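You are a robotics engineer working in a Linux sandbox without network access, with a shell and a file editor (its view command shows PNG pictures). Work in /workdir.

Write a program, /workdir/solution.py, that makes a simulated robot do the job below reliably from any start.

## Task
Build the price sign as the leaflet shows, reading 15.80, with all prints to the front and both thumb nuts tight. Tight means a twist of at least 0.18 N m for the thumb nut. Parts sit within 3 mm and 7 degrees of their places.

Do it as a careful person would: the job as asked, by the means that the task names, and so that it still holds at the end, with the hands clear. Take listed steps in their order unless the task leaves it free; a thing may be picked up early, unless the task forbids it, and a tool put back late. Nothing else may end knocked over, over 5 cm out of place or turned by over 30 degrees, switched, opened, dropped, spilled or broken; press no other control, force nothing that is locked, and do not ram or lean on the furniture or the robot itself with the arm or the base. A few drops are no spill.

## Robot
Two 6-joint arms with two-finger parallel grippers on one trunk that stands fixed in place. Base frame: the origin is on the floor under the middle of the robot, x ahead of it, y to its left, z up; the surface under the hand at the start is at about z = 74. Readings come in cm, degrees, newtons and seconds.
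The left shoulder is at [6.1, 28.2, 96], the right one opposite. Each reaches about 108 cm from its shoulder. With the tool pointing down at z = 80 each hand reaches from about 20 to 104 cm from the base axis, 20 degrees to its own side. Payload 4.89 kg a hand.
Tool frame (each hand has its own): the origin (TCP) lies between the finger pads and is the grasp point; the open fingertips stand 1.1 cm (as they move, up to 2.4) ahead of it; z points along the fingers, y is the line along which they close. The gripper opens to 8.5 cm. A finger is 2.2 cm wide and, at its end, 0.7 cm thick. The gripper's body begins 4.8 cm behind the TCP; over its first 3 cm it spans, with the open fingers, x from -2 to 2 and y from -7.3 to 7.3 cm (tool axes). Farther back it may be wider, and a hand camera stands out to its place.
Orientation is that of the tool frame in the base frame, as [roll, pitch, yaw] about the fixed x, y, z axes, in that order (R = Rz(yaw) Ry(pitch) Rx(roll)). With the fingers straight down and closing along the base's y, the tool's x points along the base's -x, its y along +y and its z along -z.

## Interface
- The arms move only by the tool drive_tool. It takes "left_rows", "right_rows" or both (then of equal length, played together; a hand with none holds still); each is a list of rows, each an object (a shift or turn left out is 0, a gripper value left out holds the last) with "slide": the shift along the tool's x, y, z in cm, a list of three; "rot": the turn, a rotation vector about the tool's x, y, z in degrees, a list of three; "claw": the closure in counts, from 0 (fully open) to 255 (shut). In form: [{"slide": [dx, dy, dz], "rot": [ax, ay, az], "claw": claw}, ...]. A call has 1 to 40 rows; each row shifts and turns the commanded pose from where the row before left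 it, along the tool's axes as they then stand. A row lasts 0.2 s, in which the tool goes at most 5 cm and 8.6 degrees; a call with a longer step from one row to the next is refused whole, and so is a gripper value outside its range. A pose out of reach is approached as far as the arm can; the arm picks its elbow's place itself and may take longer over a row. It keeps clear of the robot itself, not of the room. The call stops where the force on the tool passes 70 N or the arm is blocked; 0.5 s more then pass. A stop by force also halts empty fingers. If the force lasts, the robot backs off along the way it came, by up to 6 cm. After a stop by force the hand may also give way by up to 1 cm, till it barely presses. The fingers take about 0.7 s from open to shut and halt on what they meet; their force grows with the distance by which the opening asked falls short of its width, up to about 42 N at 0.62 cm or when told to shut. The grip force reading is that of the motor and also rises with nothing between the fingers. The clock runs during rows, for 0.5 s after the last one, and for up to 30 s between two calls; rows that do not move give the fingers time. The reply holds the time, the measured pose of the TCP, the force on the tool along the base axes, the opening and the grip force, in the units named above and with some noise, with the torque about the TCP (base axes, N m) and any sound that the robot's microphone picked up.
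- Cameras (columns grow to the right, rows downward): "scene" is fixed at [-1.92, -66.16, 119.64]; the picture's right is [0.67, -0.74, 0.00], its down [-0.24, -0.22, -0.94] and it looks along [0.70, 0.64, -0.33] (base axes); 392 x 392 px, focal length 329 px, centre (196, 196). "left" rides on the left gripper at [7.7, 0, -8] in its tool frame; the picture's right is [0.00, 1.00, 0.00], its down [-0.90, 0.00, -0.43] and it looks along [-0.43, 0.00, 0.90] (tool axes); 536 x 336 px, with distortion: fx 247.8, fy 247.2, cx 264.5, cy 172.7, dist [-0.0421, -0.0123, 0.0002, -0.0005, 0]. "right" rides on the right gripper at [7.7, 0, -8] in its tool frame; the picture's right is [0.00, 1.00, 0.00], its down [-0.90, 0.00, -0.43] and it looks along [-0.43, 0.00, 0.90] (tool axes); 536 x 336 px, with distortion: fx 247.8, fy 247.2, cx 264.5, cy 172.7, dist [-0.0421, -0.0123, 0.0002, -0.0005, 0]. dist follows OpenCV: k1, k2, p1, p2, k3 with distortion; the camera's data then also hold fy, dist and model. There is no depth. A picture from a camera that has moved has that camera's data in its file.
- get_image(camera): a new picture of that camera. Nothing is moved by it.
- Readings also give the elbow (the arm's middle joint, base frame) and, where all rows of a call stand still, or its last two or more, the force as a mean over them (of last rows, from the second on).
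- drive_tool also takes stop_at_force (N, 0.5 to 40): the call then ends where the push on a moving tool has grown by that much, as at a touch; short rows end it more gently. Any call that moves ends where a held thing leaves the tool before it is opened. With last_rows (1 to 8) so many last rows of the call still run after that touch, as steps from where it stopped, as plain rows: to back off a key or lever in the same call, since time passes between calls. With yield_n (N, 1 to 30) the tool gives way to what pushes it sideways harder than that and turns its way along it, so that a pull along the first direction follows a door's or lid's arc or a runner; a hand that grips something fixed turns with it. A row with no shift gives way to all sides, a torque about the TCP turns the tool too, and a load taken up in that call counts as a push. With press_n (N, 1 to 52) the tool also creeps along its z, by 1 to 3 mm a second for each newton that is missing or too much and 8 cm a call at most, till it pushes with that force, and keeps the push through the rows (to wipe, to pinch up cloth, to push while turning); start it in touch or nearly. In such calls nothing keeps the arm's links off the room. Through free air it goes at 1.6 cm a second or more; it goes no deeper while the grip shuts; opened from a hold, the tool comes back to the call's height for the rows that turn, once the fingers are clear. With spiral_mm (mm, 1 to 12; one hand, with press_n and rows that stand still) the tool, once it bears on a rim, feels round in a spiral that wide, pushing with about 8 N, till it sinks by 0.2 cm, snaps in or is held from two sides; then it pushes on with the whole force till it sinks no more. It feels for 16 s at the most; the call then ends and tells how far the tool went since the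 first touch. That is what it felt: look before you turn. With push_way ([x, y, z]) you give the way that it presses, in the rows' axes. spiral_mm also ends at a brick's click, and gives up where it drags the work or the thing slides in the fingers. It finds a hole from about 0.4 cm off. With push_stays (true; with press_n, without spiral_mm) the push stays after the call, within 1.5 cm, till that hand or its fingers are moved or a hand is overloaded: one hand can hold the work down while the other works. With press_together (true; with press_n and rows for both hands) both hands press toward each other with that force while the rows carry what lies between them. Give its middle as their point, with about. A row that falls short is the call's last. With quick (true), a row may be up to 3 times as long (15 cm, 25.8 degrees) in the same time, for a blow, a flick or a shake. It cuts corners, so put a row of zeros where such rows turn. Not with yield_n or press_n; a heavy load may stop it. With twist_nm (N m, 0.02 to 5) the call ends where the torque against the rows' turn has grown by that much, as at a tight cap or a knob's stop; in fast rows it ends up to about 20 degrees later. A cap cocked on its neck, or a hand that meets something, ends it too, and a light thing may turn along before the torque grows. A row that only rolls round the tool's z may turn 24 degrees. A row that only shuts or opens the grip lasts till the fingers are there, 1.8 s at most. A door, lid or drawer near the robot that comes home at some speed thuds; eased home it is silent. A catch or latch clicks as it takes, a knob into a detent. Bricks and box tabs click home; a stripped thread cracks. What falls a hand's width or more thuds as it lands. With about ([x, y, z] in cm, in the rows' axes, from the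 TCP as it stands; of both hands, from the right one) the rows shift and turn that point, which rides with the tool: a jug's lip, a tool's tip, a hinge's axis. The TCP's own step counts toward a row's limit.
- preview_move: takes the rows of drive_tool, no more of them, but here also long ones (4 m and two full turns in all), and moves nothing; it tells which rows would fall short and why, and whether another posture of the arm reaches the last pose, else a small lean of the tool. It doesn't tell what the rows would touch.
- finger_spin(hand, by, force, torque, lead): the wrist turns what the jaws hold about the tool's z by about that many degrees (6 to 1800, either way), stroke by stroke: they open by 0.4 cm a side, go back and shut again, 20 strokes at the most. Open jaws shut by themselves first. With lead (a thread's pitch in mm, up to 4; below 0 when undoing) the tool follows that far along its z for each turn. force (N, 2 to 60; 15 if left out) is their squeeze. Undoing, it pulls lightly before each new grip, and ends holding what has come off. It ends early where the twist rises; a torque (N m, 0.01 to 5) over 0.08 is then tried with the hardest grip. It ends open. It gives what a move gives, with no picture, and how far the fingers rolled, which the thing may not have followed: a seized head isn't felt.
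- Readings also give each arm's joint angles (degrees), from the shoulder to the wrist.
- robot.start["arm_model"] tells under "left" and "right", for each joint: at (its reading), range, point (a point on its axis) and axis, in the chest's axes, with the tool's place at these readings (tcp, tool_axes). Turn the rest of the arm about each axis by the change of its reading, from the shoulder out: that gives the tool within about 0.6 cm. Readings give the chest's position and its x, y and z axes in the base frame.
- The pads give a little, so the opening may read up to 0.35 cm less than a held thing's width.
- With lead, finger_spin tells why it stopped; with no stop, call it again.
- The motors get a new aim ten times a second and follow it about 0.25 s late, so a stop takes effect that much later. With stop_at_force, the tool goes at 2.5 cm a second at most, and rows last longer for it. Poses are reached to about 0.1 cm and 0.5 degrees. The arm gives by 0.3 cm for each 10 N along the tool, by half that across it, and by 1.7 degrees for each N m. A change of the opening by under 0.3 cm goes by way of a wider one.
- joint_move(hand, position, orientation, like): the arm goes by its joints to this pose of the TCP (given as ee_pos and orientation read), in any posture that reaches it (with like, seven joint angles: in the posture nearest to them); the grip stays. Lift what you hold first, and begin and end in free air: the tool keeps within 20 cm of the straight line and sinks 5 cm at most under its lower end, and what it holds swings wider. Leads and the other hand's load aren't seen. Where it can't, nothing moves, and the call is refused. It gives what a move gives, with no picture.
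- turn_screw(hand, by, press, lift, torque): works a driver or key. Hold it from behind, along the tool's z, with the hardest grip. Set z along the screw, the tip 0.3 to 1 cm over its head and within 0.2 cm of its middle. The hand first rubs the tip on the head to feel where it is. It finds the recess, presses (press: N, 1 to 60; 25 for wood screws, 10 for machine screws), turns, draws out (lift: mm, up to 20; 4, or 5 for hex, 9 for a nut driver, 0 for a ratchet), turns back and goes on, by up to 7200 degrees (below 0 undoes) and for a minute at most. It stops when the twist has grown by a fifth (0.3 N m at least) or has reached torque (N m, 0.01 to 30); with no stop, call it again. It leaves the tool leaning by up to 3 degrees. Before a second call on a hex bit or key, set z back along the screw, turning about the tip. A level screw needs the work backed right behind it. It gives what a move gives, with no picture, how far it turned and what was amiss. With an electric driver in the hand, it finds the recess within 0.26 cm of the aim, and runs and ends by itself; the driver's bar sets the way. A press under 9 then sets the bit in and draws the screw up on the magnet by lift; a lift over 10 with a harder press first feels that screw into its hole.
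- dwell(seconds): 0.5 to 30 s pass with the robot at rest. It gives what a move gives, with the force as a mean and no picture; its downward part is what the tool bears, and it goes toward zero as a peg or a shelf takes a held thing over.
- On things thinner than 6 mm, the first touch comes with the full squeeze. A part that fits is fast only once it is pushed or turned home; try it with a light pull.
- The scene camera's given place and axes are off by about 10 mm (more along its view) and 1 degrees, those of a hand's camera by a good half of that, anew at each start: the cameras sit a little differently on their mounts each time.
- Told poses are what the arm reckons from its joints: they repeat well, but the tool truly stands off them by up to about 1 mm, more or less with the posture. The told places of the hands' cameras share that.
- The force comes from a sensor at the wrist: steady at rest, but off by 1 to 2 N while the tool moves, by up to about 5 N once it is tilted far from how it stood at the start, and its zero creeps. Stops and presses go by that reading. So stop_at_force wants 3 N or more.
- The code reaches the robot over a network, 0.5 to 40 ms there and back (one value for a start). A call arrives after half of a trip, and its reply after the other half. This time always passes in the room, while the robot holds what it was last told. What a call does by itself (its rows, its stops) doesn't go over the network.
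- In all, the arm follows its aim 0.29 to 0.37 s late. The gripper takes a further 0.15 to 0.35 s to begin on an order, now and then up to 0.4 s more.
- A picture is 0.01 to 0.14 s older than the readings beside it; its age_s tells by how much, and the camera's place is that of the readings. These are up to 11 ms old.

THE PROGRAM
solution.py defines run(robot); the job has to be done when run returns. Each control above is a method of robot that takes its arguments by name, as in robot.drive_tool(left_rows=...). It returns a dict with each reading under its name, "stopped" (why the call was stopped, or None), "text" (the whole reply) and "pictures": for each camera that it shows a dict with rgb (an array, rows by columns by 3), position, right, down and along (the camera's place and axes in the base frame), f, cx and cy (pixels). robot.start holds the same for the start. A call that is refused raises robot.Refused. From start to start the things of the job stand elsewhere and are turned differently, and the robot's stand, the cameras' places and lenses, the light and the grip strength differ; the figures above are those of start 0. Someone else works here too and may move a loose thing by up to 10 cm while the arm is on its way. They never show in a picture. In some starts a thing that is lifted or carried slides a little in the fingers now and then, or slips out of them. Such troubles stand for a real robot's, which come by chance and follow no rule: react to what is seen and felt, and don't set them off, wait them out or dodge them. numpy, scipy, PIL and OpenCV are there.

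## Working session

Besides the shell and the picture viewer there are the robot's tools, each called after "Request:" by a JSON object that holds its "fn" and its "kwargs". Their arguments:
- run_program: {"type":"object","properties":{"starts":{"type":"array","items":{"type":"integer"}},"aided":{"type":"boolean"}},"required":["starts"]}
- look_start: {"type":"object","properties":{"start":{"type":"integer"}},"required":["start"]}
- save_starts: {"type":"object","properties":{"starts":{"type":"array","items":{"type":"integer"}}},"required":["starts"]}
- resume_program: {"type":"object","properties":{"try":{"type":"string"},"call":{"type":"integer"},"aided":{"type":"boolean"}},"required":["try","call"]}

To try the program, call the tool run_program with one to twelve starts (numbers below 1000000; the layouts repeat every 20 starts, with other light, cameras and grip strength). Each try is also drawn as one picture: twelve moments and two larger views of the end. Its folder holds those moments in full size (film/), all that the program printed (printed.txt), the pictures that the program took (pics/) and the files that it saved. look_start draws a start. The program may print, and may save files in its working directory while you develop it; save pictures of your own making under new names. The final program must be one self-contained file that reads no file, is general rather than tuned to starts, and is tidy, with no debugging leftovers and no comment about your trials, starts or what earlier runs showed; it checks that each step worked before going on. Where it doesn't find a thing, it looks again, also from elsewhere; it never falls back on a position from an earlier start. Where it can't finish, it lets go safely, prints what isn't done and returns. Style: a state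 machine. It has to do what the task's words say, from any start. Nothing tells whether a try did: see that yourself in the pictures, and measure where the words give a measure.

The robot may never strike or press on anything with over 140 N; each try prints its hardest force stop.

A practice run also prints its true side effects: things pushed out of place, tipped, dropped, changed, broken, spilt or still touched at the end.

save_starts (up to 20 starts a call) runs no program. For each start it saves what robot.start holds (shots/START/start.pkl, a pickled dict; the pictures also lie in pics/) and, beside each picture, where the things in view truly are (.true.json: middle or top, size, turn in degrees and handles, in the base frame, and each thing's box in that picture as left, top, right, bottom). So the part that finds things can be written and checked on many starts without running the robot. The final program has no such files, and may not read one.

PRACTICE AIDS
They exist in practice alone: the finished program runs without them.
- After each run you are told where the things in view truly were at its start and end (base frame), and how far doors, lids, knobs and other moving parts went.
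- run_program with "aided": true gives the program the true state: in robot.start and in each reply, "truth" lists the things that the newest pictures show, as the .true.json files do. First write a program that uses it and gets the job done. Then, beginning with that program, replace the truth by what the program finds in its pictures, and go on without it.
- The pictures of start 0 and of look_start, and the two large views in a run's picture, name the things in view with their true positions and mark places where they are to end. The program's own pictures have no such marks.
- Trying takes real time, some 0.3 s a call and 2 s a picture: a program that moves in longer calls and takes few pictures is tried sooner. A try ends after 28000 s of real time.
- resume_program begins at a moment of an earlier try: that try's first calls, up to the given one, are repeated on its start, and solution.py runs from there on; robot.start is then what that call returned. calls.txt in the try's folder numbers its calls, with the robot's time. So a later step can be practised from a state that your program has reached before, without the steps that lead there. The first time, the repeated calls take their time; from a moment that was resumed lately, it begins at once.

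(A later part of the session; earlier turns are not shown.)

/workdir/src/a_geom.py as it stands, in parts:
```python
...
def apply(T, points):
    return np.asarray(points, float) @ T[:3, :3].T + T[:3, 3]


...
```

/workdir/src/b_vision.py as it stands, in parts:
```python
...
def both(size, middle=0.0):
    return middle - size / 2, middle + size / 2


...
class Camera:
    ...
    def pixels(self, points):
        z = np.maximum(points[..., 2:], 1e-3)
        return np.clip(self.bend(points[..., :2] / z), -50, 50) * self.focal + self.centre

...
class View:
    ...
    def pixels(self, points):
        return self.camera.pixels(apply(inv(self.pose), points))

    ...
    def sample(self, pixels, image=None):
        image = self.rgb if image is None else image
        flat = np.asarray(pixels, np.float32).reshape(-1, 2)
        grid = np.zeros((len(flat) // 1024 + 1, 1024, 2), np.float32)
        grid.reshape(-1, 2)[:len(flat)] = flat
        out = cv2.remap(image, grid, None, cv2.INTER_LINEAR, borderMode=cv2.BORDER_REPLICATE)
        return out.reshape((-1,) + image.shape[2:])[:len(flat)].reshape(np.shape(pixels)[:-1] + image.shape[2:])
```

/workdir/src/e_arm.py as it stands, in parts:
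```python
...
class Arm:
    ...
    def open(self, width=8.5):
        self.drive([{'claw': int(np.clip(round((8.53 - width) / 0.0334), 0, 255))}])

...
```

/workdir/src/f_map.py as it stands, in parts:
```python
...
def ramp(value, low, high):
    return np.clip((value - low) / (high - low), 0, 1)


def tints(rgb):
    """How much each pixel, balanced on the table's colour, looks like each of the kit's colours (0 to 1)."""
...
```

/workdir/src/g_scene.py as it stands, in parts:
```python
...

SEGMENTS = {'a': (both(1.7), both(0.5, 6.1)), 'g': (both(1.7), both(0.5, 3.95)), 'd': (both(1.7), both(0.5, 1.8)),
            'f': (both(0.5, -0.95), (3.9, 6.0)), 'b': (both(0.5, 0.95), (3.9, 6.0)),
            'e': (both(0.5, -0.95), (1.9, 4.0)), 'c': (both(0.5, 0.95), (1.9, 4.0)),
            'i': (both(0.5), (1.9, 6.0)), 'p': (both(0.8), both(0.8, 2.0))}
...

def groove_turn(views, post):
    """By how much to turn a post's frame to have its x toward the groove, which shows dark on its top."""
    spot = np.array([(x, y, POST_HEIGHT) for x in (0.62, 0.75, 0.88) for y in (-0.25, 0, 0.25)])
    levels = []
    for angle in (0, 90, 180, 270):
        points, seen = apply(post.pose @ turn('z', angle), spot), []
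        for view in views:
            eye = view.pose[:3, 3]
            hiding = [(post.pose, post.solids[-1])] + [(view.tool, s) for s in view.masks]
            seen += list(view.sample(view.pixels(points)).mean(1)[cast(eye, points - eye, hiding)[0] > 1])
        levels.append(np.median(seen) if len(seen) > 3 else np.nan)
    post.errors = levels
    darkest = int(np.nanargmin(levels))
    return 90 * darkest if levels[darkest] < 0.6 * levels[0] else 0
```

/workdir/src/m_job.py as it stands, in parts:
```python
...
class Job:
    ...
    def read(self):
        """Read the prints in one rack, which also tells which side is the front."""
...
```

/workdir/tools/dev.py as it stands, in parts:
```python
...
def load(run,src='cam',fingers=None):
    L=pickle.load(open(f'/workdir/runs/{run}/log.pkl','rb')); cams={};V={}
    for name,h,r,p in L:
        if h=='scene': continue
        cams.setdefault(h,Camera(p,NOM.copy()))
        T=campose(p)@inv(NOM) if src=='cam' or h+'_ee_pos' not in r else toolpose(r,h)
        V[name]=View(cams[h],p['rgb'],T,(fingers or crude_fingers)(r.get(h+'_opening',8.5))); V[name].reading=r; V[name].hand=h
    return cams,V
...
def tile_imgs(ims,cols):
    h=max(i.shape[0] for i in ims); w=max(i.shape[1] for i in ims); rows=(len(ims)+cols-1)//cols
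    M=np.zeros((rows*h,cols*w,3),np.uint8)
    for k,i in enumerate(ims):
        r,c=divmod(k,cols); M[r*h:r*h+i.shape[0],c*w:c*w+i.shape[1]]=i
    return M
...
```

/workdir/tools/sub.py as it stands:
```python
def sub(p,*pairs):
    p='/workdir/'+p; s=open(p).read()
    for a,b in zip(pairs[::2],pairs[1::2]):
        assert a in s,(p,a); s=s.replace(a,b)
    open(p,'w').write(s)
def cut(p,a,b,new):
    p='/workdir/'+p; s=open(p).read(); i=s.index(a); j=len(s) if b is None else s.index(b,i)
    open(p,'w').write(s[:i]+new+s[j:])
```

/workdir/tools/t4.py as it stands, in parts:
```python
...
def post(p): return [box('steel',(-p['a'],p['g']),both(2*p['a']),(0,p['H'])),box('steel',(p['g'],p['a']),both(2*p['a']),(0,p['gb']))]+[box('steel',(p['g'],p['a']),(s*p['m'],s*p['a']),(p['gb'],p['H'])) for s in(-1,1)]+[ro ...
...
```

```bash
cd /workdir; cat src/m_job.py
```

```text
# ---------------------------------------------------------------- the job

class Handling:
    """How a kind of part is handled. grip: height of the grasp point over its foot; width: its size between
    the fingers; seat: height of its place over the table. Over that place, it is carried to hover, first meets
    the sign at entry, and has gone in once it is below slack."""

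    def __init__(self, grip, width, seat, hover, entry, slack):
        self.grip, self.width, self.seat, self.hover, self.entry, self.slack = grip, width, seat, hover, entry, slack


HANDLING = {'tile': Handling(7.0, 0.8, PLATE, 9.0, 1.2, 0.6), 'post': Handling(14.5, 2.0, PLATE, 9.0, 2.8, 1.2),
            'bar': Handling(2.6, 1.8, 8.8, 13.2, 8.8, 1.5), 'board': Handling(7.2, 0.4, 10.2, 11.8, 7.4, 1.5),
            'rail': Handling(2.55, 2.4, 17.6, 4.6, 2.4, 0.7), 'nut': Handling(2.7, 2.56, 18.8, 3.6, 1.2, 0.85),
            'star': Handling(8.0, 0.4, 18.8, 3.6, 1.4, 0.65)}
STEPS = [(name, x) for name, x in POCKETS.items()] + \
        [('post', -POST_X), ('post', POST_X), ('bar', 0), ('board', 0), ('rail', 0),
         ('nut', -POST_X), ('nut', POST_X), ('star', 0)]
HOMES = {'left': planar(31, 38, 112, 0) @ DOWN, 'right': planar(33, -48, 112, 0) @ DOWN}
SURVEY = {'left': ((43, 29, 12), (72, 29, 0), (56, 6, 12)), 'right': ((43, -33, 12), (72, -31, 0), (71, -6, 0))}
NUDGES = ((0, 0), (0, 0.14), (0, -0.14), (0.17, 0), (-0.17, 0))
POSE_DOUBT = spread(0.03, 0.03, 0.03, 0.06, 0.06, 0.06)
MOUNT_DOUBT = spread(0.6, 0.6, 0.6, 1.5, 1.5, 1.5)
MOST_SETBACKS = 7
NUT_TWIST = 0.26


class Grip:
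    """A way to hold a part: the arm, the tool's pose in the part's frame, and the turn of the part in its seat."""

    def __init__(self, arm, flip, lean, height, seat_yaw):
        self.arm, self.seat_yaw, self.key = arm, seat_yaw, (arm.side, flip, lean, seat_yaw)
        self.hold = planar(0, 0, height, flip) @ turn('y', lean) @ DOWN
        self.room, self.score = -99.0, -99.0


class Job:
    """A state machine: each state is a method that returns the name of the next."""

    def __init__(self, robot):
        self.robot, self.scene = robot, Scene()
        self.arms = {side: Arm(robot, side) for side in ('left', 'right')}
        self.state, self.arm = 'survey', self.arms['right']
        self.floor = TABLE_HEIGHT + 26
        self.base, self.calibrated, self.overview, self.rounds = None, False, [], 0
        self.unread, self.lost, self.resume = [], None, None
        self.step, self.setbacks, self.failed_grips = 0, 0, []
        self.part, self.grip, self.side_view = None, None, None

    def advance(self):
        try:
            self.state = getattr(self, self.state)()
        except (Trouble, self.robot.Refused) as trouble:
            self.state = self.setback(trouble)

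    def setback(self, trouble):
        """The state in which to go on after something went wrong."""
        self.count(trouble)
        if self.state == 'give_up':
            return 'end'
        if self.setbacks > MOST_SETBACKS:
            return 'give_up'
        if self.arm.lost_load:
            return 'recover'
        if self.arm.load is not None:
            return 'put_back'
        return 'withdraw' if self.part else 'read' if self.unread else 'survey'

    def count(self, trouble):
        say(f'{self.state}: {trouble}')
        note('SETBACK', self.state, trouble)
        self.setbacks += 1

    # ------------------------------------------------------------ helpers

    @property
    def how(self):
        return HANDLING[self.part.kind]

    def obstacles(self, arm, *skip):
        idle = [Body([box('unknown', (-5, 10.5), both(16), (-40, 2.5))], home)
                for side, home in HOMES.items() if side != arm.side]
        return Obstacles([t for t in self.scene.things if t not in skip] + self.scene.walls() + idle, self.floor)

    def use(self, arm):
        """Send the other arm home and go on with this one."""
        other = self.arm
        if other is not arm and gap(other.pose, HOMES[other.side])[0] > 3:
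            other.travel(HOMES[other.side], self.obstacles(other))
        self.arm = arm

    def peek(self, target, yaw, distances, leans, turns=(0,)):
        """A picture of the target from the first viewpoint that the arm can get to; None if there is none."""
        arm, obstacles = self.arm, self.obstacles(self.arm)
        inward = -np.sign(HOMES[arm.side][1, 3])
        choices = [(i + 1.5 * j + abs(more) / 15 + aside / 5, distance, lean, more, aside)
                   for i, distance in enumerate(distances) for j, lean in enumerate(leans)
                   for more in turns for aside in (0, 5, 10)]
        for _, distance, lean, more, aside in sorted(choices):
            path = arm.route(shift(y=inward * aside) @ arm.facing(target, yaw + more, distance, lean), obstacles)
            if path is not None:
                arm.follow(path)
                arm.insist(arm.stopped in (None, FELL_SHORT))
                return arm.look()
        return None

    def study(self, *viewpoints):
        view = self.peek(*viewpoints)
        if view is None:
            raise Trouble(f'the {self.arm.side} arm has no free way to a viewpoint')
        return view

    def look_over(self):
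        """Pictures of the whole table from both hands; each round takes them from elsewhere."""
        back, yaw = ((0, 0), (5, 20), (3, -20))[self.rounds % 3]
        self.rounds, self.overview = self.rounds + 1, []
        for side, spots in SURVEY.items():
            self.use(self.arms[side])
            arm, views = self.arm, []
            for x, y, lean in spots:
                path = arm.route(planar(x - back, y, 109, yaw) @ turn('y', lean) @ DOWN, self.obstacles(arm))
                if path is not None:
                    arm.follow(path)
                    arm.insist(arm.stopped in (None, FELL_SHORT))
                views.append(arm.look())
            if not arm.camera.balanced:
                arm.camera.balance(views, PALETTE[TABLE] / table_colour(views))
            self.overview += views

    def seek(self, thing, then):
        self.count(f'the {thing.name} is not where it was')
        self.lost, self.resume = thing, then
        return 'search' if self.setbacks <= MOST_SETBACKS else 'give_up'

    def seat(self, yaw):
        return self.base.pose @ planar(STEPS[self.step][1], 0, self.how.seat, yaw)

    def over(self, place, height, dx=0.0, dy=0.0):
        """The tool's pose that has the held part at that height over a place."""
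        return shift(z=height) @ place @ shift(dx, dy) @ inv(self.arm.load.pose)

    def grips(self, arm):
        """The ways for the arm to hold the part, best first."""
        part, how, options = self.part, self.how, []
        obstacles = self.obstacles(arm, part)
        seat_yaws = {'post': (180 * (STEPS[self.step][1] > 0),), 'bar': (0, 180), 'rail': (0, 180), 'nut': (0, 180)}

        def ease(T, rise, wanted):
            there = arm.reach(T)
            if there is None or arm.reach(shift(z=rise) @ T) is None:
                return -99.0, -99.0
            joints = there[0]
            room = arm.room([T], obstacles, joints, opening=how.width + 1.4)[0]
            return room, min(room, wanted) - 0.002 * abs(joints[5]) - 0.01 * max(0, 60 - joints[2])

        flips = (180, 0, 90, 270, 45, 135, 225, 315) if part.kind == 'nut' else (180, 0)
        leans = (0,) if part.kind in ('bar', 'rail', 'nut') else (0, -8, 8, -15, 15, -22, 22)
        for flip, lean, yaw in product(flips, leans, seat_yaws.get(part.kind, (0,))):
            grip = Grip(arm, flip, lean, how.grip, yaw - flip * (part.kind == 'nut'))
            (here, first), (there, second) = (ease(part.pose @ grip.hold, 8, 1.8),
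                                              ease(self.seat(grip.seat_yaw) @ grip.hold, how.hover + 2, 1.0))
            grip.room = min(here, there)
            grip.score = first + second - 0.03 * abs(lean) - 1.5 * self.failed_grips.count(grip.key)
            options.append(grip)
        return sorted(options, key=lambda grip: -grip.score)

    # ------------------------------------------------------------ states: getting to know the table

    def survey(self):
        scene = self.scene
        self.look_over()
        scene.left_edge = left_edge(self.overview)
        if self.calibrated:
            return 'inventory'
        scene.things = []
        for kind in ('base', 'leaflet'):
            scene.discover(kind, scene.map(self.overview), 0.8)
        if not scene.every('base'):
            raise Trouble('the base was not found')
        self.base = scene.every('base')[0]
        Fit(self.overview, {self.base: ON_TABLE}, mount=MOUNT_DOUBT / 2)
        scene.discover('post rack', scene.map(self.overview), 0.8)
        note('edge', scene.left_edge, *[f'{t.kind[:5]} {max(m[0] for m in t.matches):.2f}' for t in scene.things if not t.carrier])
        return 'calibrate'

    def calibrate(self):
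        """Learn how each camera sits on its hand, from close pictures of the base."""
        scene, base, views = self.scene, self.base, []
        self.floor = TABLE_HEIGHT + (10 if scene.every('post rack') and scene.every('leaflet') else 20)
        for arm in sorted(self.arms.values(), key=lambda arm: arm is not self.arm):
            self.use(arm)
            for yaw, lean in ((-80, 15), (0, -12), (0, 25), (80, 15)):
                views.append(self.peek(apply(base.pose, (0, 0, 2)), yaw, (24, 28, 32, 37), (lean, lean - 10)))
        views = [v for v in views if v is not None]
        mounts = [arm.camera.mount for arm in self.arms.values()]
        Fit(views, {base: ON_TABLE}, scene.around(base), mount=MOUNT_DOUBT, reaches=(16, 10, 6, 3), spacing=7)
        fit = Fit(views, {base: spread(1, 1, 0.1, 0.05, 0.05, 2)}, scene.around(base), mount=MOUNT_DOUBT,
                  slip=POSE_DOUBT, reaches=(3, 2))
        note('base', brief(base.pose), *[fit.support(base, v) for v in views])
        good = [v.camera for v in views if fit.support(base, v) > 0.6]
        if any(good.count(arm.camera) < 3 for arm in self.arms.values()):
            for arm, mount in zip(self.arms.values(), mounts):
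                arm.camera.mount = mount
            raise Trouble('the close pictures of the base do not agree')
        self.calibrated = True
        return 'inventory'

    def inventory(self):
        scene = self.scene
        scene.things, strictness = [self.base], max(0.7, 1 - 0.1 * self.setbacks)
        scene.discover('leaflet', scene.map(self.overview))
        area = scene.map(self.overview)
        for kind in scene.missing():
            scene.discover(kind, area, strictness)
        note('found', scene.missing(), *[f'{t.kind[:5]} {max(m[0] for m in t.matches):.2f}' for t in scene.things[1:] if not t.carrier])
        check(self, 'inventory')
        if set(scene.missing()) - ({'leaflet'} if self.setbacks > 1 else set()):
            raise Trouble('not found: ' + ', '.join(scene.missing()))
        self.floor = TABLE_HEIGHT
        self.unread = [t for kind in ('tile rack', 'star rack', 'board rack') for t in scene.every(kind)]
        return 'read'

    def read(self):
        """Read the prints in one rack, which also tells which side is the front."""
        scene, rack = self.scene, self.unread[0]
        self.use(self.arms['left' if rack.pose[1, 3] > 0 else 'right'])
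        yaw = yaw_of(rack.pose) + 90 + (0, 12, -12)[self.setbacks % 3]
        view = self.study(apply(rack.pose, (0, 0, 4)), yaw, (24, 28), (-22, -12, 0), (0, 15, -15, 30, -30))
        support = scene.refine(rack, [view], 1.6)
        if support < 0.5:
            return self.seek(rack, 'read')
        parts = scene.riders(rack)
        names = [read_front(view, part) for part in parts]
        note('read', rack.kind, support, names, [p.errors for p in parts])
        if not any(names):
            scene.move(rack, rack.pose @ turn('z', 180))
        if not all(names):
            raise Trouble(f'the prints in the {rack.name} were not read')
        for part, name in zip(parts, names):
            part.label(name)
        self.unread.pop(0)
        absent = {name for name, _ in STEPS} - {t.name for t in scene.things}
        if absent and not self.unread:
            self.unread = scene.every('tile rack')
            raise Trouble('no tile reads ' + ', '.join(sorted(absent)))
        if self.unread:
            return 'read'
        self.setbacks = 0
        return 'choose'

    def search(self):
        """Find a thing that has been moved: from above its old place, else from all over the table."""
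        scene, thing = self.scene, self.lost
        x, y = thing.pose[:2, 3]
        yaws = (0,) if thing.kind == 'nut' else yaw_of(thing.pose) + np.arange(-75, 76, 3)
        views = [self.peek((x + dx, y, TABLE_HEIGHT), yaw, (38, 43, 34, 49), (lean, lean - 12), (0, 20, -20))
                 for dx, yaw, lean in ((-3, -15, 0), (3, 15, 15))]
        views = [v for v in views if v is not None]
        found = bool(views) and scene.locate(thing, Map(views, (x - 32, x + 32), (y - 32, y + 32)), yaws)
        note('search', thing.kind, found, [(round(m[0], 2), brief(m[2])[[0, 1, 5]]) for m in thing.matches], error(self, thing))
        if not found and self.arm.load is None:
            self.look_over()
            found = scene.locate(thing, scene.map(self.overview), yaws, 0.85)
        if not found:
            raise Trouble(f'the {thing.name} was not found')
        return self.resume

    # ------------------------------------------------------------ states: one part after the other

    def choose(self):
        if self.step == len(STEPS):
            return 'finish'
        name, x = STEPS[self.step]
        if self.part is None:
            spot = apply(self.base.pose, (x, 0, 0))
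            waiting = [t for t in self.scene.things if t.name == name and not t.placed]
            self.part = min(waiting, key=lambda t: np.linalg.norm(t.pose[:3, 3] - spot))

        def fitness(arm):
            across = max(0.0, -np.sign(HOMES[arm.side][1, 3]) * self.part.pose[1, 3])
            return self.grips(arm)[0].score - 0.04 * across + 0.1 * (arm is self.arm)

        self.use(max(self.arms.values(), key=fitness))
        return 'find'

    def find(self):
        """Look at the part from the side."""
        part = self.part
        yaw = 0 if part.root.kind == 'nut' else wrap(yaw_of(part.root.pose) + 90, 180)
        self.side_view = self.study(apply(part.pose, (0, 0, 0.6 * part.height)), yaw, (20, 24, 28, 34), (0, -10),
                                    (0, 25, -25, 50, -50))
        support = self.scene.refine(part.root, [self.side_view], 1.2)
        note('found', self.arm.side, support, error(self, part))
        return 'approach' if support > 0.4 else self.seek(part.root, 'choose')

    def approach(self):
        """Bring the open fingers over the part, and measure it from there."""
        scene, part, arm, how = self.scene, self.part, self.arm, self.how
        arm.open(how.width + 2.4)
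        rise = part.height - how.grip + (7.5 if part.kind in ('bar', 'rail') else 4.0)
        for self.grip in self.grips(arm)[:6]:
            path = arm.route(shift(z=rise) @ part.pose @ self.grip.hold, self.obstacles(arm))
            if path is not None and self.grip.room > 0.1:
                break
            self.failed_grips.append(self.grip.key)
        else:
            raise Trouble(f'the {arm.side} hand has no free way to the {part.name}')
        arm.insist(arm.follow(path))
        view = arm.look()
        check(self, 'above')
        body, views = scene.whole(part.root), [self.side_view, view]
        fit = Fit(views, {body: spread(1, 1, 0.05, 0.1, 0.1, 3)}, scene.around(part.root), slip=POSE_DOUBT,
                  reaches=(5, 3, 2.5))
        supports = [fit.support(body, v) for v in views]
        if min(supports) < 0.3:
            note('above', *supports)
            return self.seek(part.root, 'choose')
        told = view.tool @ inv(view.slip) @ inv(view.tool) @ body.pose
        scene.move(part.root, planar(*told[:3, 3], yaw_of(told)))
        note('above', self.grip.key, self.grip.room, *supports, error(self, part))
        angle = groove_turn(views, part) if part.kind == 'post' else 0
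        if angle:
            part.pose = part.pose @ turn('z', angle)
            raise Trouble('the groove of the post faces another way')
        return 'grasp'

    def grasp(self):
        part, arm, how = self.part, self.arm, self.how
        goal = planar(*part.pose[:3, 3], yaw_of(part.pose)) @ self.grip.hold
        arm.open(how.width + 1.4)
        arm.insist(arm.slide(shift(z=1.5) @ goal, 1.0, stop_at_force=8) and arm.feel(goal, 8, 0.3))
        arm.settle(goal, within=0.08)
        arm.shut()
        if not how.width - 0.3 < arm.opening < how.width + 0.3:
            raise Trouble(f'the fingers did not close on the {part.name}')
        note('gripped', arm.opening, arm.squeeze, arm.force)
        part.home = part.home or (part.carrier, inv(part.root.pose) @ part.pose if part.carrier else part.pose)
        self.scene.things.remove(part)
        arm.load = Body(part.solids, frame((inv(arm.pose) @ part.pose)[:3, 3] * (1, 0, 1), self.grip.hold[:3, :3].T))
        arm.held_width = how.width
        depth = how.entry + 1.5 if part.carrier is self.base else 4.0 if part.kind == 'post' else 3.0
        arm.insist(arm.slide(shift(z=depth) @ arm.aim, 0.5, stop_at_force=12))
        note('lifted', arm.weigh(), arm.opening)
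        look(self, 'lifted')
        return 'carry'

    def carry(self):
        arm = self.arm
        arm.travel(self.over(self.seat(self.grip.seat_yaw), self.how.hover), self.obstacles(arm))
        was = self.base.pose
        support = self.scene.refine(self.base, [arm.look()], 0.8)
        check(self, 'carried')
        note('base', support, error(self, self.base))
        if support < 0.3:
            self.scene.move(self.base, was)
            return self.seek(self.base, 'carry')
        return 'insert'

    def insert(self):
        """Feel the part down into its place; if it catches, try a little to each side."""
        part, arm, how = self.part, self.arm, self.how
        seat, foot = self.seat(self.grip.seat_yaw), arm.load.pose[:3, 3]
        for dx, dy in NUDGES[:3 if part.kind in ('bar', 'board') else None]:
            start = self.over(seat, how.entry + 1.0, dx, dy)
            arm.insist(arm.slide(start, 1.0, stop_at_force=6))
            arm.settle(start, foot, 0.05)
            arm.feel(shift(z=-how.entry - 1.4) @ arm.aim)
            height = apply(arm.pose, foot)[2] - seat[2, 3]
            note('stopped', dx, dy, str(arm.stopped)[:20], arm.force, arm.torque, brief(inv(seat) @ arm.pose @ arm.load.pose))
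            look(self, 'inserted')
            if height < how.slack:
                self.let_go(seat, self.base)
                return 'tighten' if part.kind == 'nut' else 'verify'
        raise Trouble(f'the {part.name} does not go in')

    def let_go(self, pose, carrier):
        """Open the fingers; all but a nut on its stud are left behind."""
        part, arm, how = self.part, self.arm, self.how
        part.pose, part.carrier, arm.load = pose, carrier, None
        self.scene.things.append(part)
        if part.kind != 'nut' or carrier is not self.base:
            arm.open(how.width + 1.4)
            arm.insist(arm.slide(shift(z=part.height - how.grip + 5.0) @ arm.aim, 1.5))

    def tighten(self):
        """Spin the nut down, then make sure by a slow turn that it holds the twist."""
        arm = self.arm
        for calls in range(7):
            arm.read(self.robot.finger_spin(hand=arm.side, by=1800, force=15, torque=0.35, lead=1.0))
            arm.aim = arm.pose
            note('spin', arm.text.split('\n')[-3:], brief(arm.pose))
            if arm.stopped or calls > 1:
                arm.shut()
                before = heading(arm.pose)
                arm.follow(between(arm.aim, arm.aim @ turn('z', 30), 30), twist_nm=NUT_TWIST)
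                tight = 'torque grew' in (arm.stopped or '')
                note('check', arm.opening, str(arm.stopped)[:150], before - heading(arm.pose))
                arm.open(self.how.width + 1.4)
                if tight:
                    arm.insist(arm.slide(shift(z=4.0) @ arm.aim, 1.5))
                    return 'verify'
        raise Trouble('the nut does not get tight')

    def verify(self):
        """Measure from the side how the part sits in the sign."""
        scene, part = self.scene, self.part
        seat, yaw = self.seat(self.grip.seat_yaw), wrap(yaw_of(self.base.pose) + 90, 180)
        view = self.peek(apply(seat, (0, 0, 0.5 * part.height)), yaw, (24, 28, 33), (-22, -10), (0, 20, -20, 40, -40))
        view = view or self.arm.look()
        check(self, 'verify')
        support, miss = scene.measure(part, view)
        note('verify', support, brief(miss), error(self, part))
        if support > 0.3 and np.abs(miss[:3, 3]).max() < 0.35 and gap(miss, np.eye(4))[1] < 6:
            part.placed, self.part = True, None
            self.step, self.setbacks, self.failed_grips = self.step + 1, 0, []
            return 'choose'
        note('VERIFY FAILED')
        part.placed, self.part = True, None
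        self.step, self.setbacks, self.failed_grips = self.step + 1, 0, []
        return 'choose'

    # ------------------------------------------------------------ states: putting things right

    def withdraw(self):
        """Open the empty fingers and rise, to begin the step anew."""
        arm = self.arm
        if self.grip is not None:
            self.failed_grips.append(self.grip.key)
        arm.open(max(arm.opening, self.how.width + 1.4))
        arm.slide(shift(z=np.clip(TABLE_HEIGHT + 32 - arm.aim[2, 3], 0, 7)) @ arm.aim, 1.0, stop_at_force=15)
        return 'choose'

    def put_back(self):
        """Set the part down, so that it can be measured and taken afresh."""
        scene, part, arm = self.scene, self.part, self.arm
        carrier, place = part.home
        self.failed_grips.append(self.grip.key) if self.setbacks > 2 else None
        arm.slide(shift(z=np.clip(TABLE_HEIGHT + 40 - arm.aim[2, 3], 0, 3)) @ arm.aim, 0.5, stop_at_force=15)
        if part.kind == 'post':
            carrier, place = None, scene.free_place(part, arm.pose @ arm.load.pose)
        hover = 9.0 if part.kind == 'tile' else 4.0
        arm.travel(self.over(place if carrier is None else carrier.pose @ place, hover), self.obstacles(arm))
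        if carrier is not None:
            was = carrier.pose
            if scene.refine(carrier, [arm.look()], 0.6) < 0.3 or gap(was, carrier.pose)[0] < 0.5:
                scene.move(carrier, was)
            place = carrier.pose @ place
        start = self.over(place, 2.4)
        arm.insist(arm.slide(start, 1.0, stop_at_force=6))
        arm.settle(start, arm.load.pose[:3, 3], 0.05)
        arm.feel(shift(z=-2.7) @ arm.aim, 5.0)
        note('put back', brief(inv(place) @ arm.pose @ arm.load.pose))
        self.let_go(place, carrier)
        return 'choose'

    def recover(self):
        arm, part = self.arm, self.part
        part.pose, arm.load = arm.pose @ arm.load.pose, None
        self.scene.things.append(part)
        arm.open(self.how.width + 2.4)
        arm.slide(shift(z=8) @ arm.aim, 1.0, stop_at_force=15)
        return dev_recover(self)

    def give_up(self):
        if self.arm.lost_load:
            self.arm.load = None
        if self.arm.load is not None:
            self.put_back()
        elif self.part is not None:
            self.withdraw()
        return 'finish'

    def finish(self):
        self.state = 'give_up'
        for arm in sorted(self.arms.values(), key=lambda arm: arm is not self.arm):
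            if gap(arm.pose, HOMES[arm.side])[0] > 3:
                arm.travel(HOMES[arm.side], self.obstacles(arm))
        return 'end'
```

```bash
cd /workdir; ls tools v | head -100; cat tools/t25.py 2>/dev/null || cat t25.py; cat tools/sub.py; cat tools/dev.py | head -80
```

```text
tools:
dev.py
lint.py
mont.py
sub.py
summ.py
t1.py
t10.py
t11.py
t12.py
t13.py
t14.py
t15.py
t16.py
t17.py
t18.py
t19.py
t2.py
t20.py
t21.py
t22.py
t23.py
t24.py
t25.py
t3.py
t4.py
t5.py
t6.py
t7.py
t8.py
t9.py
truth.py

v:
a.png
b.png
basep.pkl
faces.pkl
faces.png
inhand.png
leaf.png
m.png
src_ctx3
ver.png
exec(open('/workdir/tools/dev.py').read())
def fullviews(run):
    job=state(run); V=loadrun(run,job)
    for v in V: v.rgb=cv2.imread(v.file)[...,::-1]*v.camera.gain
    return job,V
out=[]
for run in sys.argv[1:]:
    job,V=fullviews(run); s=int(run.split('start')[1]); T=start_truth(s)
    for v in [v for v in V if v.label.startswith('read')]:
        for names in (('6','0','1','.'),('8','unit','3','5')):
            a,b=T[names[1]][0],(T.get(names[2]) or [None])[0]
            P=a@shift(3.3,0,-0.8)
            S=Scene(); rack=Thing('tile rack',P); S.things=[rack]+[Thing('tile',P@shift(x,0,0.8),rack) for x in RACK_SLOTS]
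            px=v.pixels(apply(P,(0,0,4)))
            if np.abs(px-(264,140)).max()>60: continue
            sup=S.refine(rack,[v],0.8)
            for t,n in zip(S.riders(rack),names):
                x, z = np.meshgrid(np.arange(-2.8,2.81,0.1), np.arange(1.1,7.0,0.1))
                out.append((run,n,v.sample(v.pixels(apply(t.pose,np.stack([x,np.full_like(x,-0.4),z],-1))))))
pickle.dump(out,open('/workdir/v/faces.pkl','wb'))
ims=[cv2.resize(np.clip(i[::-1,:,::-1],0,255).astype(np.uint8),None,fx=2,fy=2) for n0 in('6','0','1','.','8','unit','3','5') for i in ([i for r,n,i in out if n==n0]*3)[:13]]
cv2.imwrite('/workdir/v/faces.png',tile_imgs(ims,13)); print(len(out))
def sub(p,*pairs):
    p='/workdir/'+p; s=open(p).read()
    for a,b in zip(pairs[::2],pairs[1::2]):
        assert a in s,(p,a); s=s.replace(a,b)
    open(p,'w').write(s)
def cut(p,a,b,new):
    p='/workdir/'+p; s=open(p).read(); i=s.index(a); j=len(s) if b is None else s.index(b,i)
    open(p,'w').write(s[:i]+new+s[j:])
import pickle,sys,glob,os,time
import numpy as np,cv2
np.set_printoptions(precision=3,suppress=True,linewidth=200)
for f in sorted(glob.glob('/workdir/src/[a-w]_*.py')): exec(compile(open(f).read(),f,'exec'))
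_a=np.radians(25.45)
NOM=frame((7.7,0,-8),np.array([[0,1,0],[-np.cos(_a),0,-np.sin(_a)],[-np.sin(_a),0,np.cos(_a)]]).T)
def campose(p):
    return frame(p['position'],Rotation.from_matrix(np.column_stack([p['right'],p['down'],p['along']])).as_matrix())
def toolpose(r,h): return frame(r[h+'_ee_pos'],Rotation.from_euler('xyz',r[h+'_orientation'],degrees=True).as_matrix())
def crude_fingers(o):
    return [box('unknown',(-1.6,1.8),(s*(o/2-0.4),s*(o/2+1.9)),(-4,2.9-1.2*(o/8.5)**2)) for s in(-1,1)]+[box('unknown',(-2.2,2.2),(s*(o/2-0.4),s*7.6),(-8,-0.6-1.2*(o/8.5)**2)) for s in(-1,1)]
def load(run,src='cam',fingers=None):
    L=pickle.load(open(f'/workdir/runs/{run}/log.pkl','rb')); cams={};V={}
    for name,h,r,p in L:
        if h=='scene': continue
        cams.setdefault(h,Camera(p,NOM.copy()))
        T=campose(p)@inv(NOM) if src=='cam' or h+'_ee_pos' not in r else toolpose(r,h)
        V[name]=View(cams[h],p['rgb'],T,(fingers or crude_fingers)(r.get(h+'_opening',8.5))); V[name].reading=r; V[name].hand=h
    return cams,V
def draw(view,edges,s=3,crop=None,gamma=0.8):
    im=cv2.resize((255*(view.rgb[...,::-1]/255)**gamma).astype(np.uint8),None,fx=s,fy=s,interpolation=cv2.INTER_CUBIC)
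    for e in edges:
        if e.view is not view or not len(e.points): continue
        at,_=e.project(); m=e.misses()
        for p,mm,st in zip(at,m,e.strength):
            c=(0,255,0) if abs(mm)<0.4 and st>.15 else (255,255,0) if abs(mm)<0.8 and st>.15 else (255,0,255) if st>.15 else (255,0,0)
            cv2.circle(im,tuple(np.round(((p+0.5)*s-0.5)*8).astype(int)),8,c,-1,cv2.LINE_AA,3)
    if crop is not None: x0,y0,x1,y1=crop; im=im[y0*s:y1*s,x0*s:x1*s]
    return im
def rectify(view,T,xs,ys,res=40):
    x=np.arange(xs[0],xs[1],1/res);y=np.arange(ys[1],ys[0],-1/res)
    P=np.stack([*np.meshgrid(x,y),np.zeros((len(y),len(x)))],-1)
    return view.sample(view.pixels(apply(T,P)))
def tile_imgs(ims,cols):
    h=max(i.shape[0] for i in ims); w=max(i.shape[1] for i in ims); rows=(len(ims)+cols-1)//cols
    M=np.zeros((rows*h,cols*w,3),np.uint8)
    for k,i in enumerate(ims):
        r,c=divmod(k,cols); M[r*h:r*h+i.shape[0],c*w:c*w+i.shape[1]]=i
    return M
def geofit(edges,make,p0,free,sig=None):
    """refine named geometry params together with nothing else (poses fixed)"""
    from scipy.optimize import least_squares
    S0=make(p0); loc=[]
    for e in edges:
        l=np.zeros_like(e.points)
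        for k in np.unique(e.owner): m=e.owner==k; l[m]=apply(inv(S0[k].pose),e.points[m])/S0[k].half
        loc.append(l)
    def setp(x):
        p={**p0,**dict(zip(free,x))}; S=make(p)
        for e,l in zip(edges,loc):
            for k in np.unique(e.owner): m=e.owner==k; e.points[m]=apply(S[k].pose,l[m]*S[k].half)
        return p
    x0=np.array([p0[k] for k in free])
    def res(x):
        setp(x); return np.concatenate([e.misses()*np.sqrt(e.strength) for e in edges if len(e.points)]+[(x-x0)*3])
    r=least_squares(res,x0,loss='cauchy',f_scale=0.4,diff_step=1e-4,max_nfev=15)
    return setp(r.x)
def bundle(F,makers,p0,free,sig=0.3,lens=None,iters=4):
    """joint refinement of the Fit's unknowns and geometry params. makers: {body: fn(p)->solids}"""
    edges=[e for e in F.edges if len(e.points)]
    loc={}
    for e in edges:
        if e.body in makers:
            S0=e.body.solids; l=np.zeros_like(e.points)
            for k in np.unique(e.owner): m=e.owner==k; l[m]=apply(inv(S0[k].pose),e.points[m])/S0[k].half
            loc[id(e)]=l
    def setp(p):
        for b,mk in makers.items(): b.solids=mk(p)
        for e in edges:
            if id(e) in loc:
                S=e.body.solids
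                for k in np.unique(e.owner): m=e.owner==k; e.points[m]=apply(S[k].pose,loc[id(e)][m]*S[k].half)
        for c,(f0,c0) in (lens or {}).items():
            c.focal=f0*(1+p['df']/100); c.centre=c0+np.array([p['dcx'],p['dcy']])*10
    p=dict(p0); n=6*len(F.unknowns); st=np.concatenate([e.strength for e in edges])
    for it in range(iters):
        setp(p); r=np.concatenate([e.misses() for e in edges]); J=np.zeros((len(r),n+len(free))); o=0
        for e in edges:
            sl=slice(o,o+len(e.points)); o+=len(e.points)
            for k,(thing,_,_) in enumerate(F.unknowns):
```

```bash
cd /workdir; cat > tools/t26.py <<'E'
exec(open('/workdir/tools/dev.py').read())
F=pickle.load(open('v/faces.pkl','rb'))
ims=[];ims2=[]
for n0 in('6','0','1','.','8','unit','3','5'):
    m=np.mean([i for r,n,i in F if n==n0],0)
    ims.append(cv2.resize(np.clip(m[::-1,:,::-1],0,255).astype(np.uint8),None,fx=4,fy=4,interpolation=cv2.INTER_NEAREST))
    if n0 in '8.1':
        np.set_printoptions(linewidth=250,precision=1)
        g=m[...,1]/(m[...,0]+10)
        print(n0); print('x',np.round(g[14 if n0!='.' else 11]*10).astype(int)); print('z',np.round(g[:,28]*10).astype(int))
cv2.imwrite('v/a.png',tile_imgs(ims,4))
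E
python tools/t26.py
```

```text
1
x [7 7 7 7 7 7 7 7 7 7 8 9 9 9 9 9 9 9 9 9 9 9 9 9 9 8 6 4 3 4 5 7 8 9 9 9 9 9 9 9 9 9 9 9 9 9 8 8 8 8 8 8 8 8 8 8 8]
z [8 9 9 9 9 9 9 9 9 8 8 7 6 4 3 3 2 2 2 2 2 2 2 2 2 2 3 3 4 5 5 5 4 3 3 2 2 2 2 2 2 2 2 2 2 2 3 3 5 7 8 9 9 9 9 9 9 9 9]
.
x [7 7 7 7 7 7 7 7 7 7 7 7 7 7 7 7 7 8 8 8 9 9 9 9 8 6 4 3 2 2 3 4 6 8 9 9 8 8 8 7 7 7 7 7 7 7 7 7 8 8 8 8 9 9 9 9 9]
z [ 8  9  9  9  9  8  8  7  5  4  3  2  3  4  5  6  7  8  9  9  9  9  9  9  9  9  9  9  9  9  9  9  9  9  9  9  9  9  9  9  9  9  9  9  9  9  9  9  9  9  9  9  9  9  9  9  9  9 10]
8
x [9 9 9 9 9 9 8 8 8 8 8 8 9 8 8 7 5 4 3 3 4 5 6 6 6 6 6 6 6 6 6 6 6 5 4 3 2 2 3 5 7 8 9 9 9 9 9 9 9 8 8 8 8 8 8 8 8]
z [8 8 8 9 8 8 7 7 5 4 3 3 3 4 6 7 8 9 9 9 9 9 9 9 9 8 8 6 5 3 3 3 4 5 7 8 9 9 9 9 9 9 9 9 9 8 7 6 4 3 2 3 4 6 7 8 9 9 9]
```

View /workdir/v/a.png

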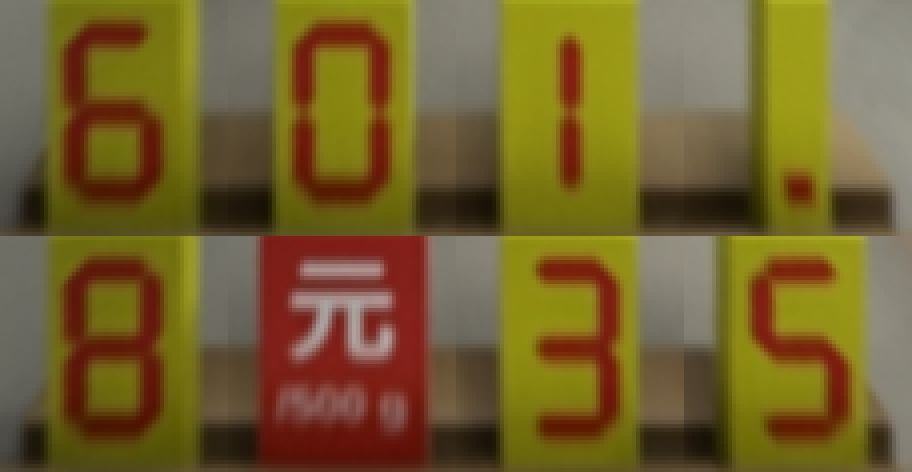

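```bash
cd /workdir; cat > /tmp/e.py <<'E'
exec(open('/workdir/tools/sub.py').read())
cut('src/g_scene.py', "SEGMENTS = {", "def groove_turn", '''SEGMENTS = {'a': (both(1.65), both(0.5, 6.2)), 'g': (both(1.65), both(0.5, 4.15)), 'd': (both(1.65), both(0.5, 2.1)),
            'f': (both(0.5, -0.92), (4.25, 6.0)), 'b': (both(0.5, 0.92), (4.25, 6.0)),
            'e': (both(0.5, -0.92), (2.3, 4.05)), 'c': (both(0.5, 0.92), (2.3, 4.05)),
            'i': (both(0.45), (2.35, 6.0)), 'p': (both(0.65), both(0.65, 2.2))}
GLYPHS = {'0': 'abcdef', '1': 'i', '2': 'abdeg', '3': 'abcdg', '4': 'bcfg', '5': 'acdfg', '6': 'acdefg', '7': 'abc',
          '8': 'abcdefg', '9': 'abcdfg', '.': 'p', None: ''}


def face(view, part, xs, zs, y):
    """The colours on an upright plane of a part, in cells of a millimetre."""
    x, z = np.meshgrid(np.arange(*xs, 0.1), np.arange(*zs, 0.1))
    return view.sample(view.pixels(apply(part.pose, np.stack([x, np.full_like(x, y), z], -1))))


def redness(rgb):
    return ramp(rgb[..., 1] / (rgb[..., 0] + 10), 0.75, 0.35)


def glyph_picture(name):
    x, z = np.meshgrid(np.arange(-1.3, 1.31, 0.1), np.arange(1.7, 6.61, 0.1))
    picture = np.zeros_like(x)
    for xs, zs in (SEGMENTS[key] for key in GLYPHS[name]):
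        picture[(x > xs[0]) & (x < xs[1]) & (z > zs[0]) & (z < zs[1])] = 1
    return cv2.GaussianBlur(picture, (0, 0), 0.8)


def read_tile(rgb):
    """What is printed on a tile's face, given with a margin; None if nothing can be read."""
    ink = redness(rgb)
    if ink.mean() > 0.6:
        return 'unit' if (ink[8:-8, 8:-8] < 0.4).mean() > 0.05 else None

    def misfit(name):
        picture = glyph_picture(name)
        windows = np.lib.stride_tricks.sliding_window_view(ink, picture.shape).reshape(-1, *picture.shape)
        return min(np.abs(cv2.GaussianBlur(window - picture, (0, 0), 1.5)).max() for window in windows)

    misfits = {name: misfit(name) for name in GLYPHS}
    best, second = sorted(misfits, key=misfits.get)[:2]
    note('misfits', best, misfits[best], second, misfits[second])
    return best if misfits[best] < 0.8 * misfits[second] else None


def read_front(view, part):
    """The name of a tile, the board or the star if the view shows its print on the front, else None."""
    if part.kind == 'tile':
        return read_tile(face(view, part, (-1.7, 1.71), (1.3, 7.01), -0.4))
    if part.kind == 'board':
        note('teal', tints(face(view, part, both(22), (2, 6.5), -0.2))['teal'].mean())
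        return 'board' if tints(face(view, part, both(22), (2, 6.5), -0.2))['teal'].mean() > 0.15 else None
    note('red', tints(face(view, part, both(3.6), (4.4, 6.0), -0.2))['red'].mean())
    return 'star' if tints(face(view, part, both(3.6), (4.4, 6.0), -0.2))['red'].mean() < 0.8 else None


''')
sub('src/m_job.py', "names, [p.errors for p in parts])", "names)")
sub('src/g_scene.py', "    post.errors = levels\n", "    note('groove', np.array(levels))\n")
E
python /tmp/e.py; cat > tools/t27.py <<'E'
exec(open('/workdir/tools/dev.py').read())
F=pickle.load(open('v/faces.pkl','rb'))
L=[]
def note(*a): L.append(a)
for blur in (0,1.5):
  for n0 in('6','0','1','.','8','unit','3','5'):
    L.clear(); t=time.time()
    ims=[(cv2.GaussianBlur(i,(0,0),blur) if blur else i)[1:,11:46] for r,n,i in F if n==n0]
    R=[read_tile(i) for i in ims]
    print(n0,set(R),len(R),round((time.time()-t)/len(R),3),'ink',np.round([f([redness(i).mean() for i in ims]) for f in (min,max)],2), L and ('best max %.2f second min %.2f ratio max %.2f'%(max(l[2] for l in L),min(l[4] for l in L),max(l[2]/l[4] for l in L))), np.round(min((redness(i)[8:-8,8:-8]<0.4).mean() for i in ims),2))
E
python tools/t27.py; grep -h "^ *read \(star\|board\)" runs/022*/notes.txt runs/021*/notes.txt
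```

```text
6 {'6'} 16 0.021 ink [0.21 0.29] best max 0.47 second min 0.79 ratio max 0.59 0.48
0 {'0'} 16 0.021 ink [0.21 0.27] best max 0.45 second min 0.82 ratio max 0.52 0.57
1 {'1'} 16 0.022 ink [0.06 0.08] best max 0.50 second min 0.82 ratio max 0.59 0.79
. {'.'} 16 0.022 ink [0.02 0.05] best max 0.43 second min 0.65 ratio max 0.60 0.95
8 {'8'} 13 0.021 ink [0.27 0.33] best max 0.49 second min 0.80 ratio max 0.54 0.4
unit {'unit'} 13 0.0 ink [0.71 0.79] [] 0.3
3 {'3'} 13 0.022 ink [0.17 0.23] best max 0.44 second min 0.79 ratio max 0.56 0.55
5 {'5'} 13 0.021 ink [0.17 0.23] best max 0.47 second min 0.86 ratio max 0.55 0.56
6 {'6'} 16 0.022 ink [0.18 0.28] best max 0.50 second min 0.67 ratio max 0.75 0.47
0 {'0'} 16 0.022 ink [0.18 0.26] best max 0.46 second min 0.72 ratio max 0.64 0.57
1 {None, '1'} 16 0.022 ink [0.05 0.08] best max 0.57 second min 0.67 ratio max 0.80 0.79
. {None, '.'} 16 0.022 ink [0.02 0.04] best max 0.46 second min 0.50 ratio max 0.92 0.96
8 {'8'} 13 0.022 ink [0.25 0.33] best max 0.43 second min 0.73 ratio max 0.58 0.36
unit {'unit'} 13 0.0 ink [0.72 0.8 ] [] 0.3
3 {'3'} 13 0.021 ink [0.15 0.23] best max 0.50 second min 0.66 ratio max 0.75 0.55
5 {'5'} 13 0.021 ink [0.15 0.22] best max 0.52 second min 0.80 ratio max 0.64 0.55
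    read star rack 0.9 ['star'] [np.float32(0.083194986)]
    read board rack 0.83 ['board'] [np.float32(0.46933603)]
    read star rack 0.84 ['star'] [np.float32(0.06408812)]
    read board rack 0.69 ['board'] [np.float32(0.5585722)]
    read star rack 0.89 ['star'] [np.float32(0.025802307)]
    read board rack 0.59 ['board'] [np.float32(0.5529258)]
    read star rack 0.91 ['star'] [np.float32(0.071204476)]
    read board rack 0.75 ['board'] [np.float32(0.52662736)]
    read star rack 0.84 ['star'] [np.float32(0.08169474)]
    read board rack 0.57 ['board'] [np.float32(0.49474314)]
    read star rack 0.91 ['star'] [np.float32(0.058879547)]
    read board rack 0.62 ['board'] [np.float32(0.46448982)]grep: runs/021*/notes.txt: No such file or directory
```

```bash
cd /workdir; cat > /tmp/e.py <<'E'
exec(open('/workdir/tools/sub.py').read())
sub('src/g_scene.py', "ink.mean() > 0.6", "ink.mean() > 0.52", "0.8 * misfits[second]", "0.85 * misfits[second]", "['red'].mean() < 0.8", "['red'].mean() < 0.6")
E
python /tmp/e.py; sed -n 80,200p tools/dev.py; ls runs | tail -20; grep -h -A2 "find post\|approach post" runs/022*/notes.txt | grep -v "^--" | grep "found\|above" | head -40
```

```text
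            for k,(thing,_,_) in enumerate(F.unknowns):
                if thing is e.body: J[sl,6*k:6*k+6]=e.slopes(inv(e.view.pose)@e.body.pose)
                elif thing is e.view.camera: J[sl,6*k:6*k+6]=-e.slopes(np.eye(4))
                elif thing is e.view: J[sl,6*k:6*k+6]=-e.slopes(inv(e.view.camera.mount))
        for j,name in enumerate(free):
            setp({**p,name:p[name]+1e-3}); J[:,n+j]=(np.concatenate([e.misses() for e in edges])-r)*1e3
        w=st/(1+(r/0.6)**2)**2/0.36; H=J.T@(J*w[:,None]); g=J.T@(r*w)
        for k,(thing,name,al) in enumerate(F.unknowns):
            i=np.arange(6*k,6*k+6); H[i,i]+=1/al**2; g[i]+=frame_step(inv(F.priors[k])@getattr(thing,name))/al**2
        for j,name in enumerate(free): H[n+j,n+j]+=1/sig**2; g[n+j]+=(p[name]-p0[name])/sig**2
        d=-np.linalg.solve(H,g)
        for k,(thing,name,_) in enumerate(F.unknowns): setattr(thing,name,getattr(thing,name)@step_frame(d[6*k:6*k+6]))
        for j,name in enumerate(free): p[name]+=d[n+j]
    setp(p); return p
def mad(F): return round(float(np.median(np.abs(np.concatenate([e.misses()[e.strength>.3] for e in F.edges if len(e.points)])))),3)
def show(p): return {k:round(float(v),3) for k,v in p.items()}
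def mnt(c): return np.r_[c.mount[:3,3],np.degrees(frame_step(inv(NOM)@c.mount)[3:])]
M12={'right':[7.744,.448,-8.017,-.007,-.148,-.47],'left':[7.957,.208,-8.119,-.541,.681,-.134]}
def setmount(cams,M=M12):
    for h,c in cams.items(): c.mount=frame(M[h][:3],NOM[:3,:3]@Rotation.from_rotvec(M[h][3:],degrees=True).as_matrix())
def gridimg(im,xs,ys,res,gain=1.0,gamma=0.8,label=''):
    M=(255*np.clip(im*gain/255,0,1)**gamma).astype(np.uint8)[...,::-1].copy()
    for X in np.arange(np.ceil(xs[0]),xs[1]): u=int((X-xs[0])*res); cv2.line(M,(u,0),(u,10),(255,0,0)); cv2.putText(M,str(int(X)),(u-4,22),0,.4,(255,0,0))
    for Y in np.arange(np.ceil(ys[0]),ys[1]): v=int((ys[1]-Y)*res); cv2.line(M,(0,v),(10,v),(255,0,0)); cv2.putText(M,str(int(Y)),(12,v+4),0,.4,(255,0,0))
    cv2.putText(M,label,(30,M.shape[0]-6),0,.45,(0,255,0)); return M
def rect(v,T,xs,ys,res,**k): return gridimg(rectify(v,T,xs,ys,res),xs,ys,res,**k)
UP=turn('x',90)
exec(compile(open('/workdir/src/z_dev.py').read(),'z_dev','exec'))
class FakeTap:
    seen={}
def state(run,pat='last'):
    f=sorted(glob.glob(f'/workdir/runs/{run}/state_{pat}*.pkl'))[0]; return undump(f,FakeTap())
def loadrun(run,job=None):
    """[(call,label,side,view,truth)] for each hand picture of a dev run"""
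    job=job or state(run); L=pickle.load(open(f'/workdir/runs/{run}/log.pkl','rb'))
    gets=[l for l in L if l[1]=='get_image']; pics=sorted(glob.glob(f'/workdir/runs/{run}/pics/*.png'),key=lambda f:int(os.path.basename(f).split('_')[0]))[-len(gets):]
    last=None; out=[]; k=0
    for l in L:
        if l[1]!='get_image':
            if 'left_ee_pos' in l[4]: last=l[4]
            continue
        f=pics[k]; k+=1; h=l[3]['camera']
        if h=='scene' or last is None: continue
        v=View(job.arms[h].camera,cv2.imread(f)[...,::-1],toolpose(last,h),finger_solids(last[h+'_opening'])); v.call,v.label,v.side,v.truth,v.opening,v.file=l[0],l[2],h,l[4].get('truth'),last[h+'_opening'],f
        out.append(v)
    return out
import json
def start_truth(s):
    T={}
    for c in ('scene','right','left'):
        for t in json.load(open(f'/workdir/shots/{s%20}/pics/000_{c}.true.json'))['things']: T[(t['name'],tuple(t['centre']))]=t
    out={}
    for (n,_),t in T.items():
        if n in TRUE_NAMES: out.setdefault(TRUE_NAMES[n],[]).append(true_pose(t))
    return out
def survey_views(run):
    V=[v for v in loadrun(run) if v.label.startswith('survey')][:6]
    for h in ('left','right'):
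        W=[v for v in V if v.side==h]
        for v in W: v.rgb=cv2.imread(v.file)[...,::-1].astype(np.float32)
        g=PALETTE[TABLE]/table_colour(W)
        for v in W: v.rgb=(v.rgb*g).astype(np.float32)
    return V
018_start6
018_start7
019_start17
020_start10
020_start11
020_start12
020_start13
020_start21
020_start25
020_start26
020_start37
020_start8
020_start9
021_start13
022_start13
022_start48
022_start49
022_start50
022_start51
022_start52
    found right 0.72 err 0.03 0.05 0.00 yaw -0.0 tilt 0
    above ('right', 180, 0, 0) 2.7 0.71 0.83 err 0.03 0.04 0.00 yaw 0.1 tilt 0
    found right 0.78 err -0.05 -0.08 0.00 yaw 0.5 tilt 0
    above ('right', 0, 0, 180) 5.62 0.8 0.52 err -0.04 -0.03 0.02 yaw 0.2 tilt 0
    found right 0.79 err -0.00 0.05 0.00 yaw -0.7 tilt 0
    above ('right', 180, 0, 0) 2.7 0.78 0.92 err -0.04 0.00 0.05 yaw -0.5 tilt 0
    found right 0.84 err 0.09 -0.07 0.00 yaw -0.2 tilt 0
    above ('right', 0, 0, 180) 5.62 0.82 0.6 err 0.12 -0.05 0.03 yaw -0.5 tilt 0
    found right 0.81 err 0.06 0.04 0.00 yaw -0.5 tilt 0
    above ('right', 180, 0, 0) 2.7 0.81 0.85 err 0.09 -0.03 0.01 yaw -0.3 tilt 0
    found right 0.87 err -0.06 0.03 0.00 yaw -0.4 tilt 0
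    above ('right', 180, 0, 180) 5.62 0.87 0.7 err -0.04 0.03 -0.02 yaw -0.3 tilt 0
    found right 0.58 err 0.00 0.11 0.00 yaw -0.3 tilt 0
    above ('right', 0, 0, 0) 4.21 0.6 0.76 err 0.03 0.04 0.05 yaw -0.1 tilt 0
    found right 0.79 err -0.04 -0.00 0.00 yaw 0.1 tilt 0
    above ('right', 180, 0, 180) 5.62 0.77 0.75 err -0.05 0.01 0.03 yaw -0.1 tilt 0
    found right 0.47 err -0.04 -0.17 0.00 yaw 0.7 tilt 0
    above ('right', 0, 0, 180) 5.62 0.68 0.7 err -0.01 -0.03 0.09 yaw 0.0 tilt 0
    found right 0.61 err -0.01 0.00 0.00 yaw -0.3 tilt 0
    above ('right', 0, 0, 0) 4.21 0.62 0.88 err 0.05 -0.04 -0.02 yaw -0.2 tilt 0
    found right 0.35 err 0.04 -0.02 0.00 yaw -1.6 tilt 0
    found right 0.09 err 24.05 22.22 0.00 yaw 32.8 tilt 0
    found right 0.45 err 0.03 0.02 0.00 yaw -0.9 tilt 0
    above ('right', 180, 0, 180) 5.62 0.48 0.76 err -0.01 0.04 -0.01 yaw -0.3 tilt 0
    found right 0.77 err -0.04 0.04 0.00 yaw -0.7 tilt 0
    above ('right', 180, 0, 0) 2.7 0.77 0.66 err -0.05 0.07 0.05 yaw -0.7 tilt 0
    found right 0.71 err -0.03 -0.07 0.00 yaw -0.5 tilt 0
    above ('right', 0, 0, 180) 5.62 0.72 0.34 err 0.05 -0.09 0.05 yaw -0.4 tilt 0
```

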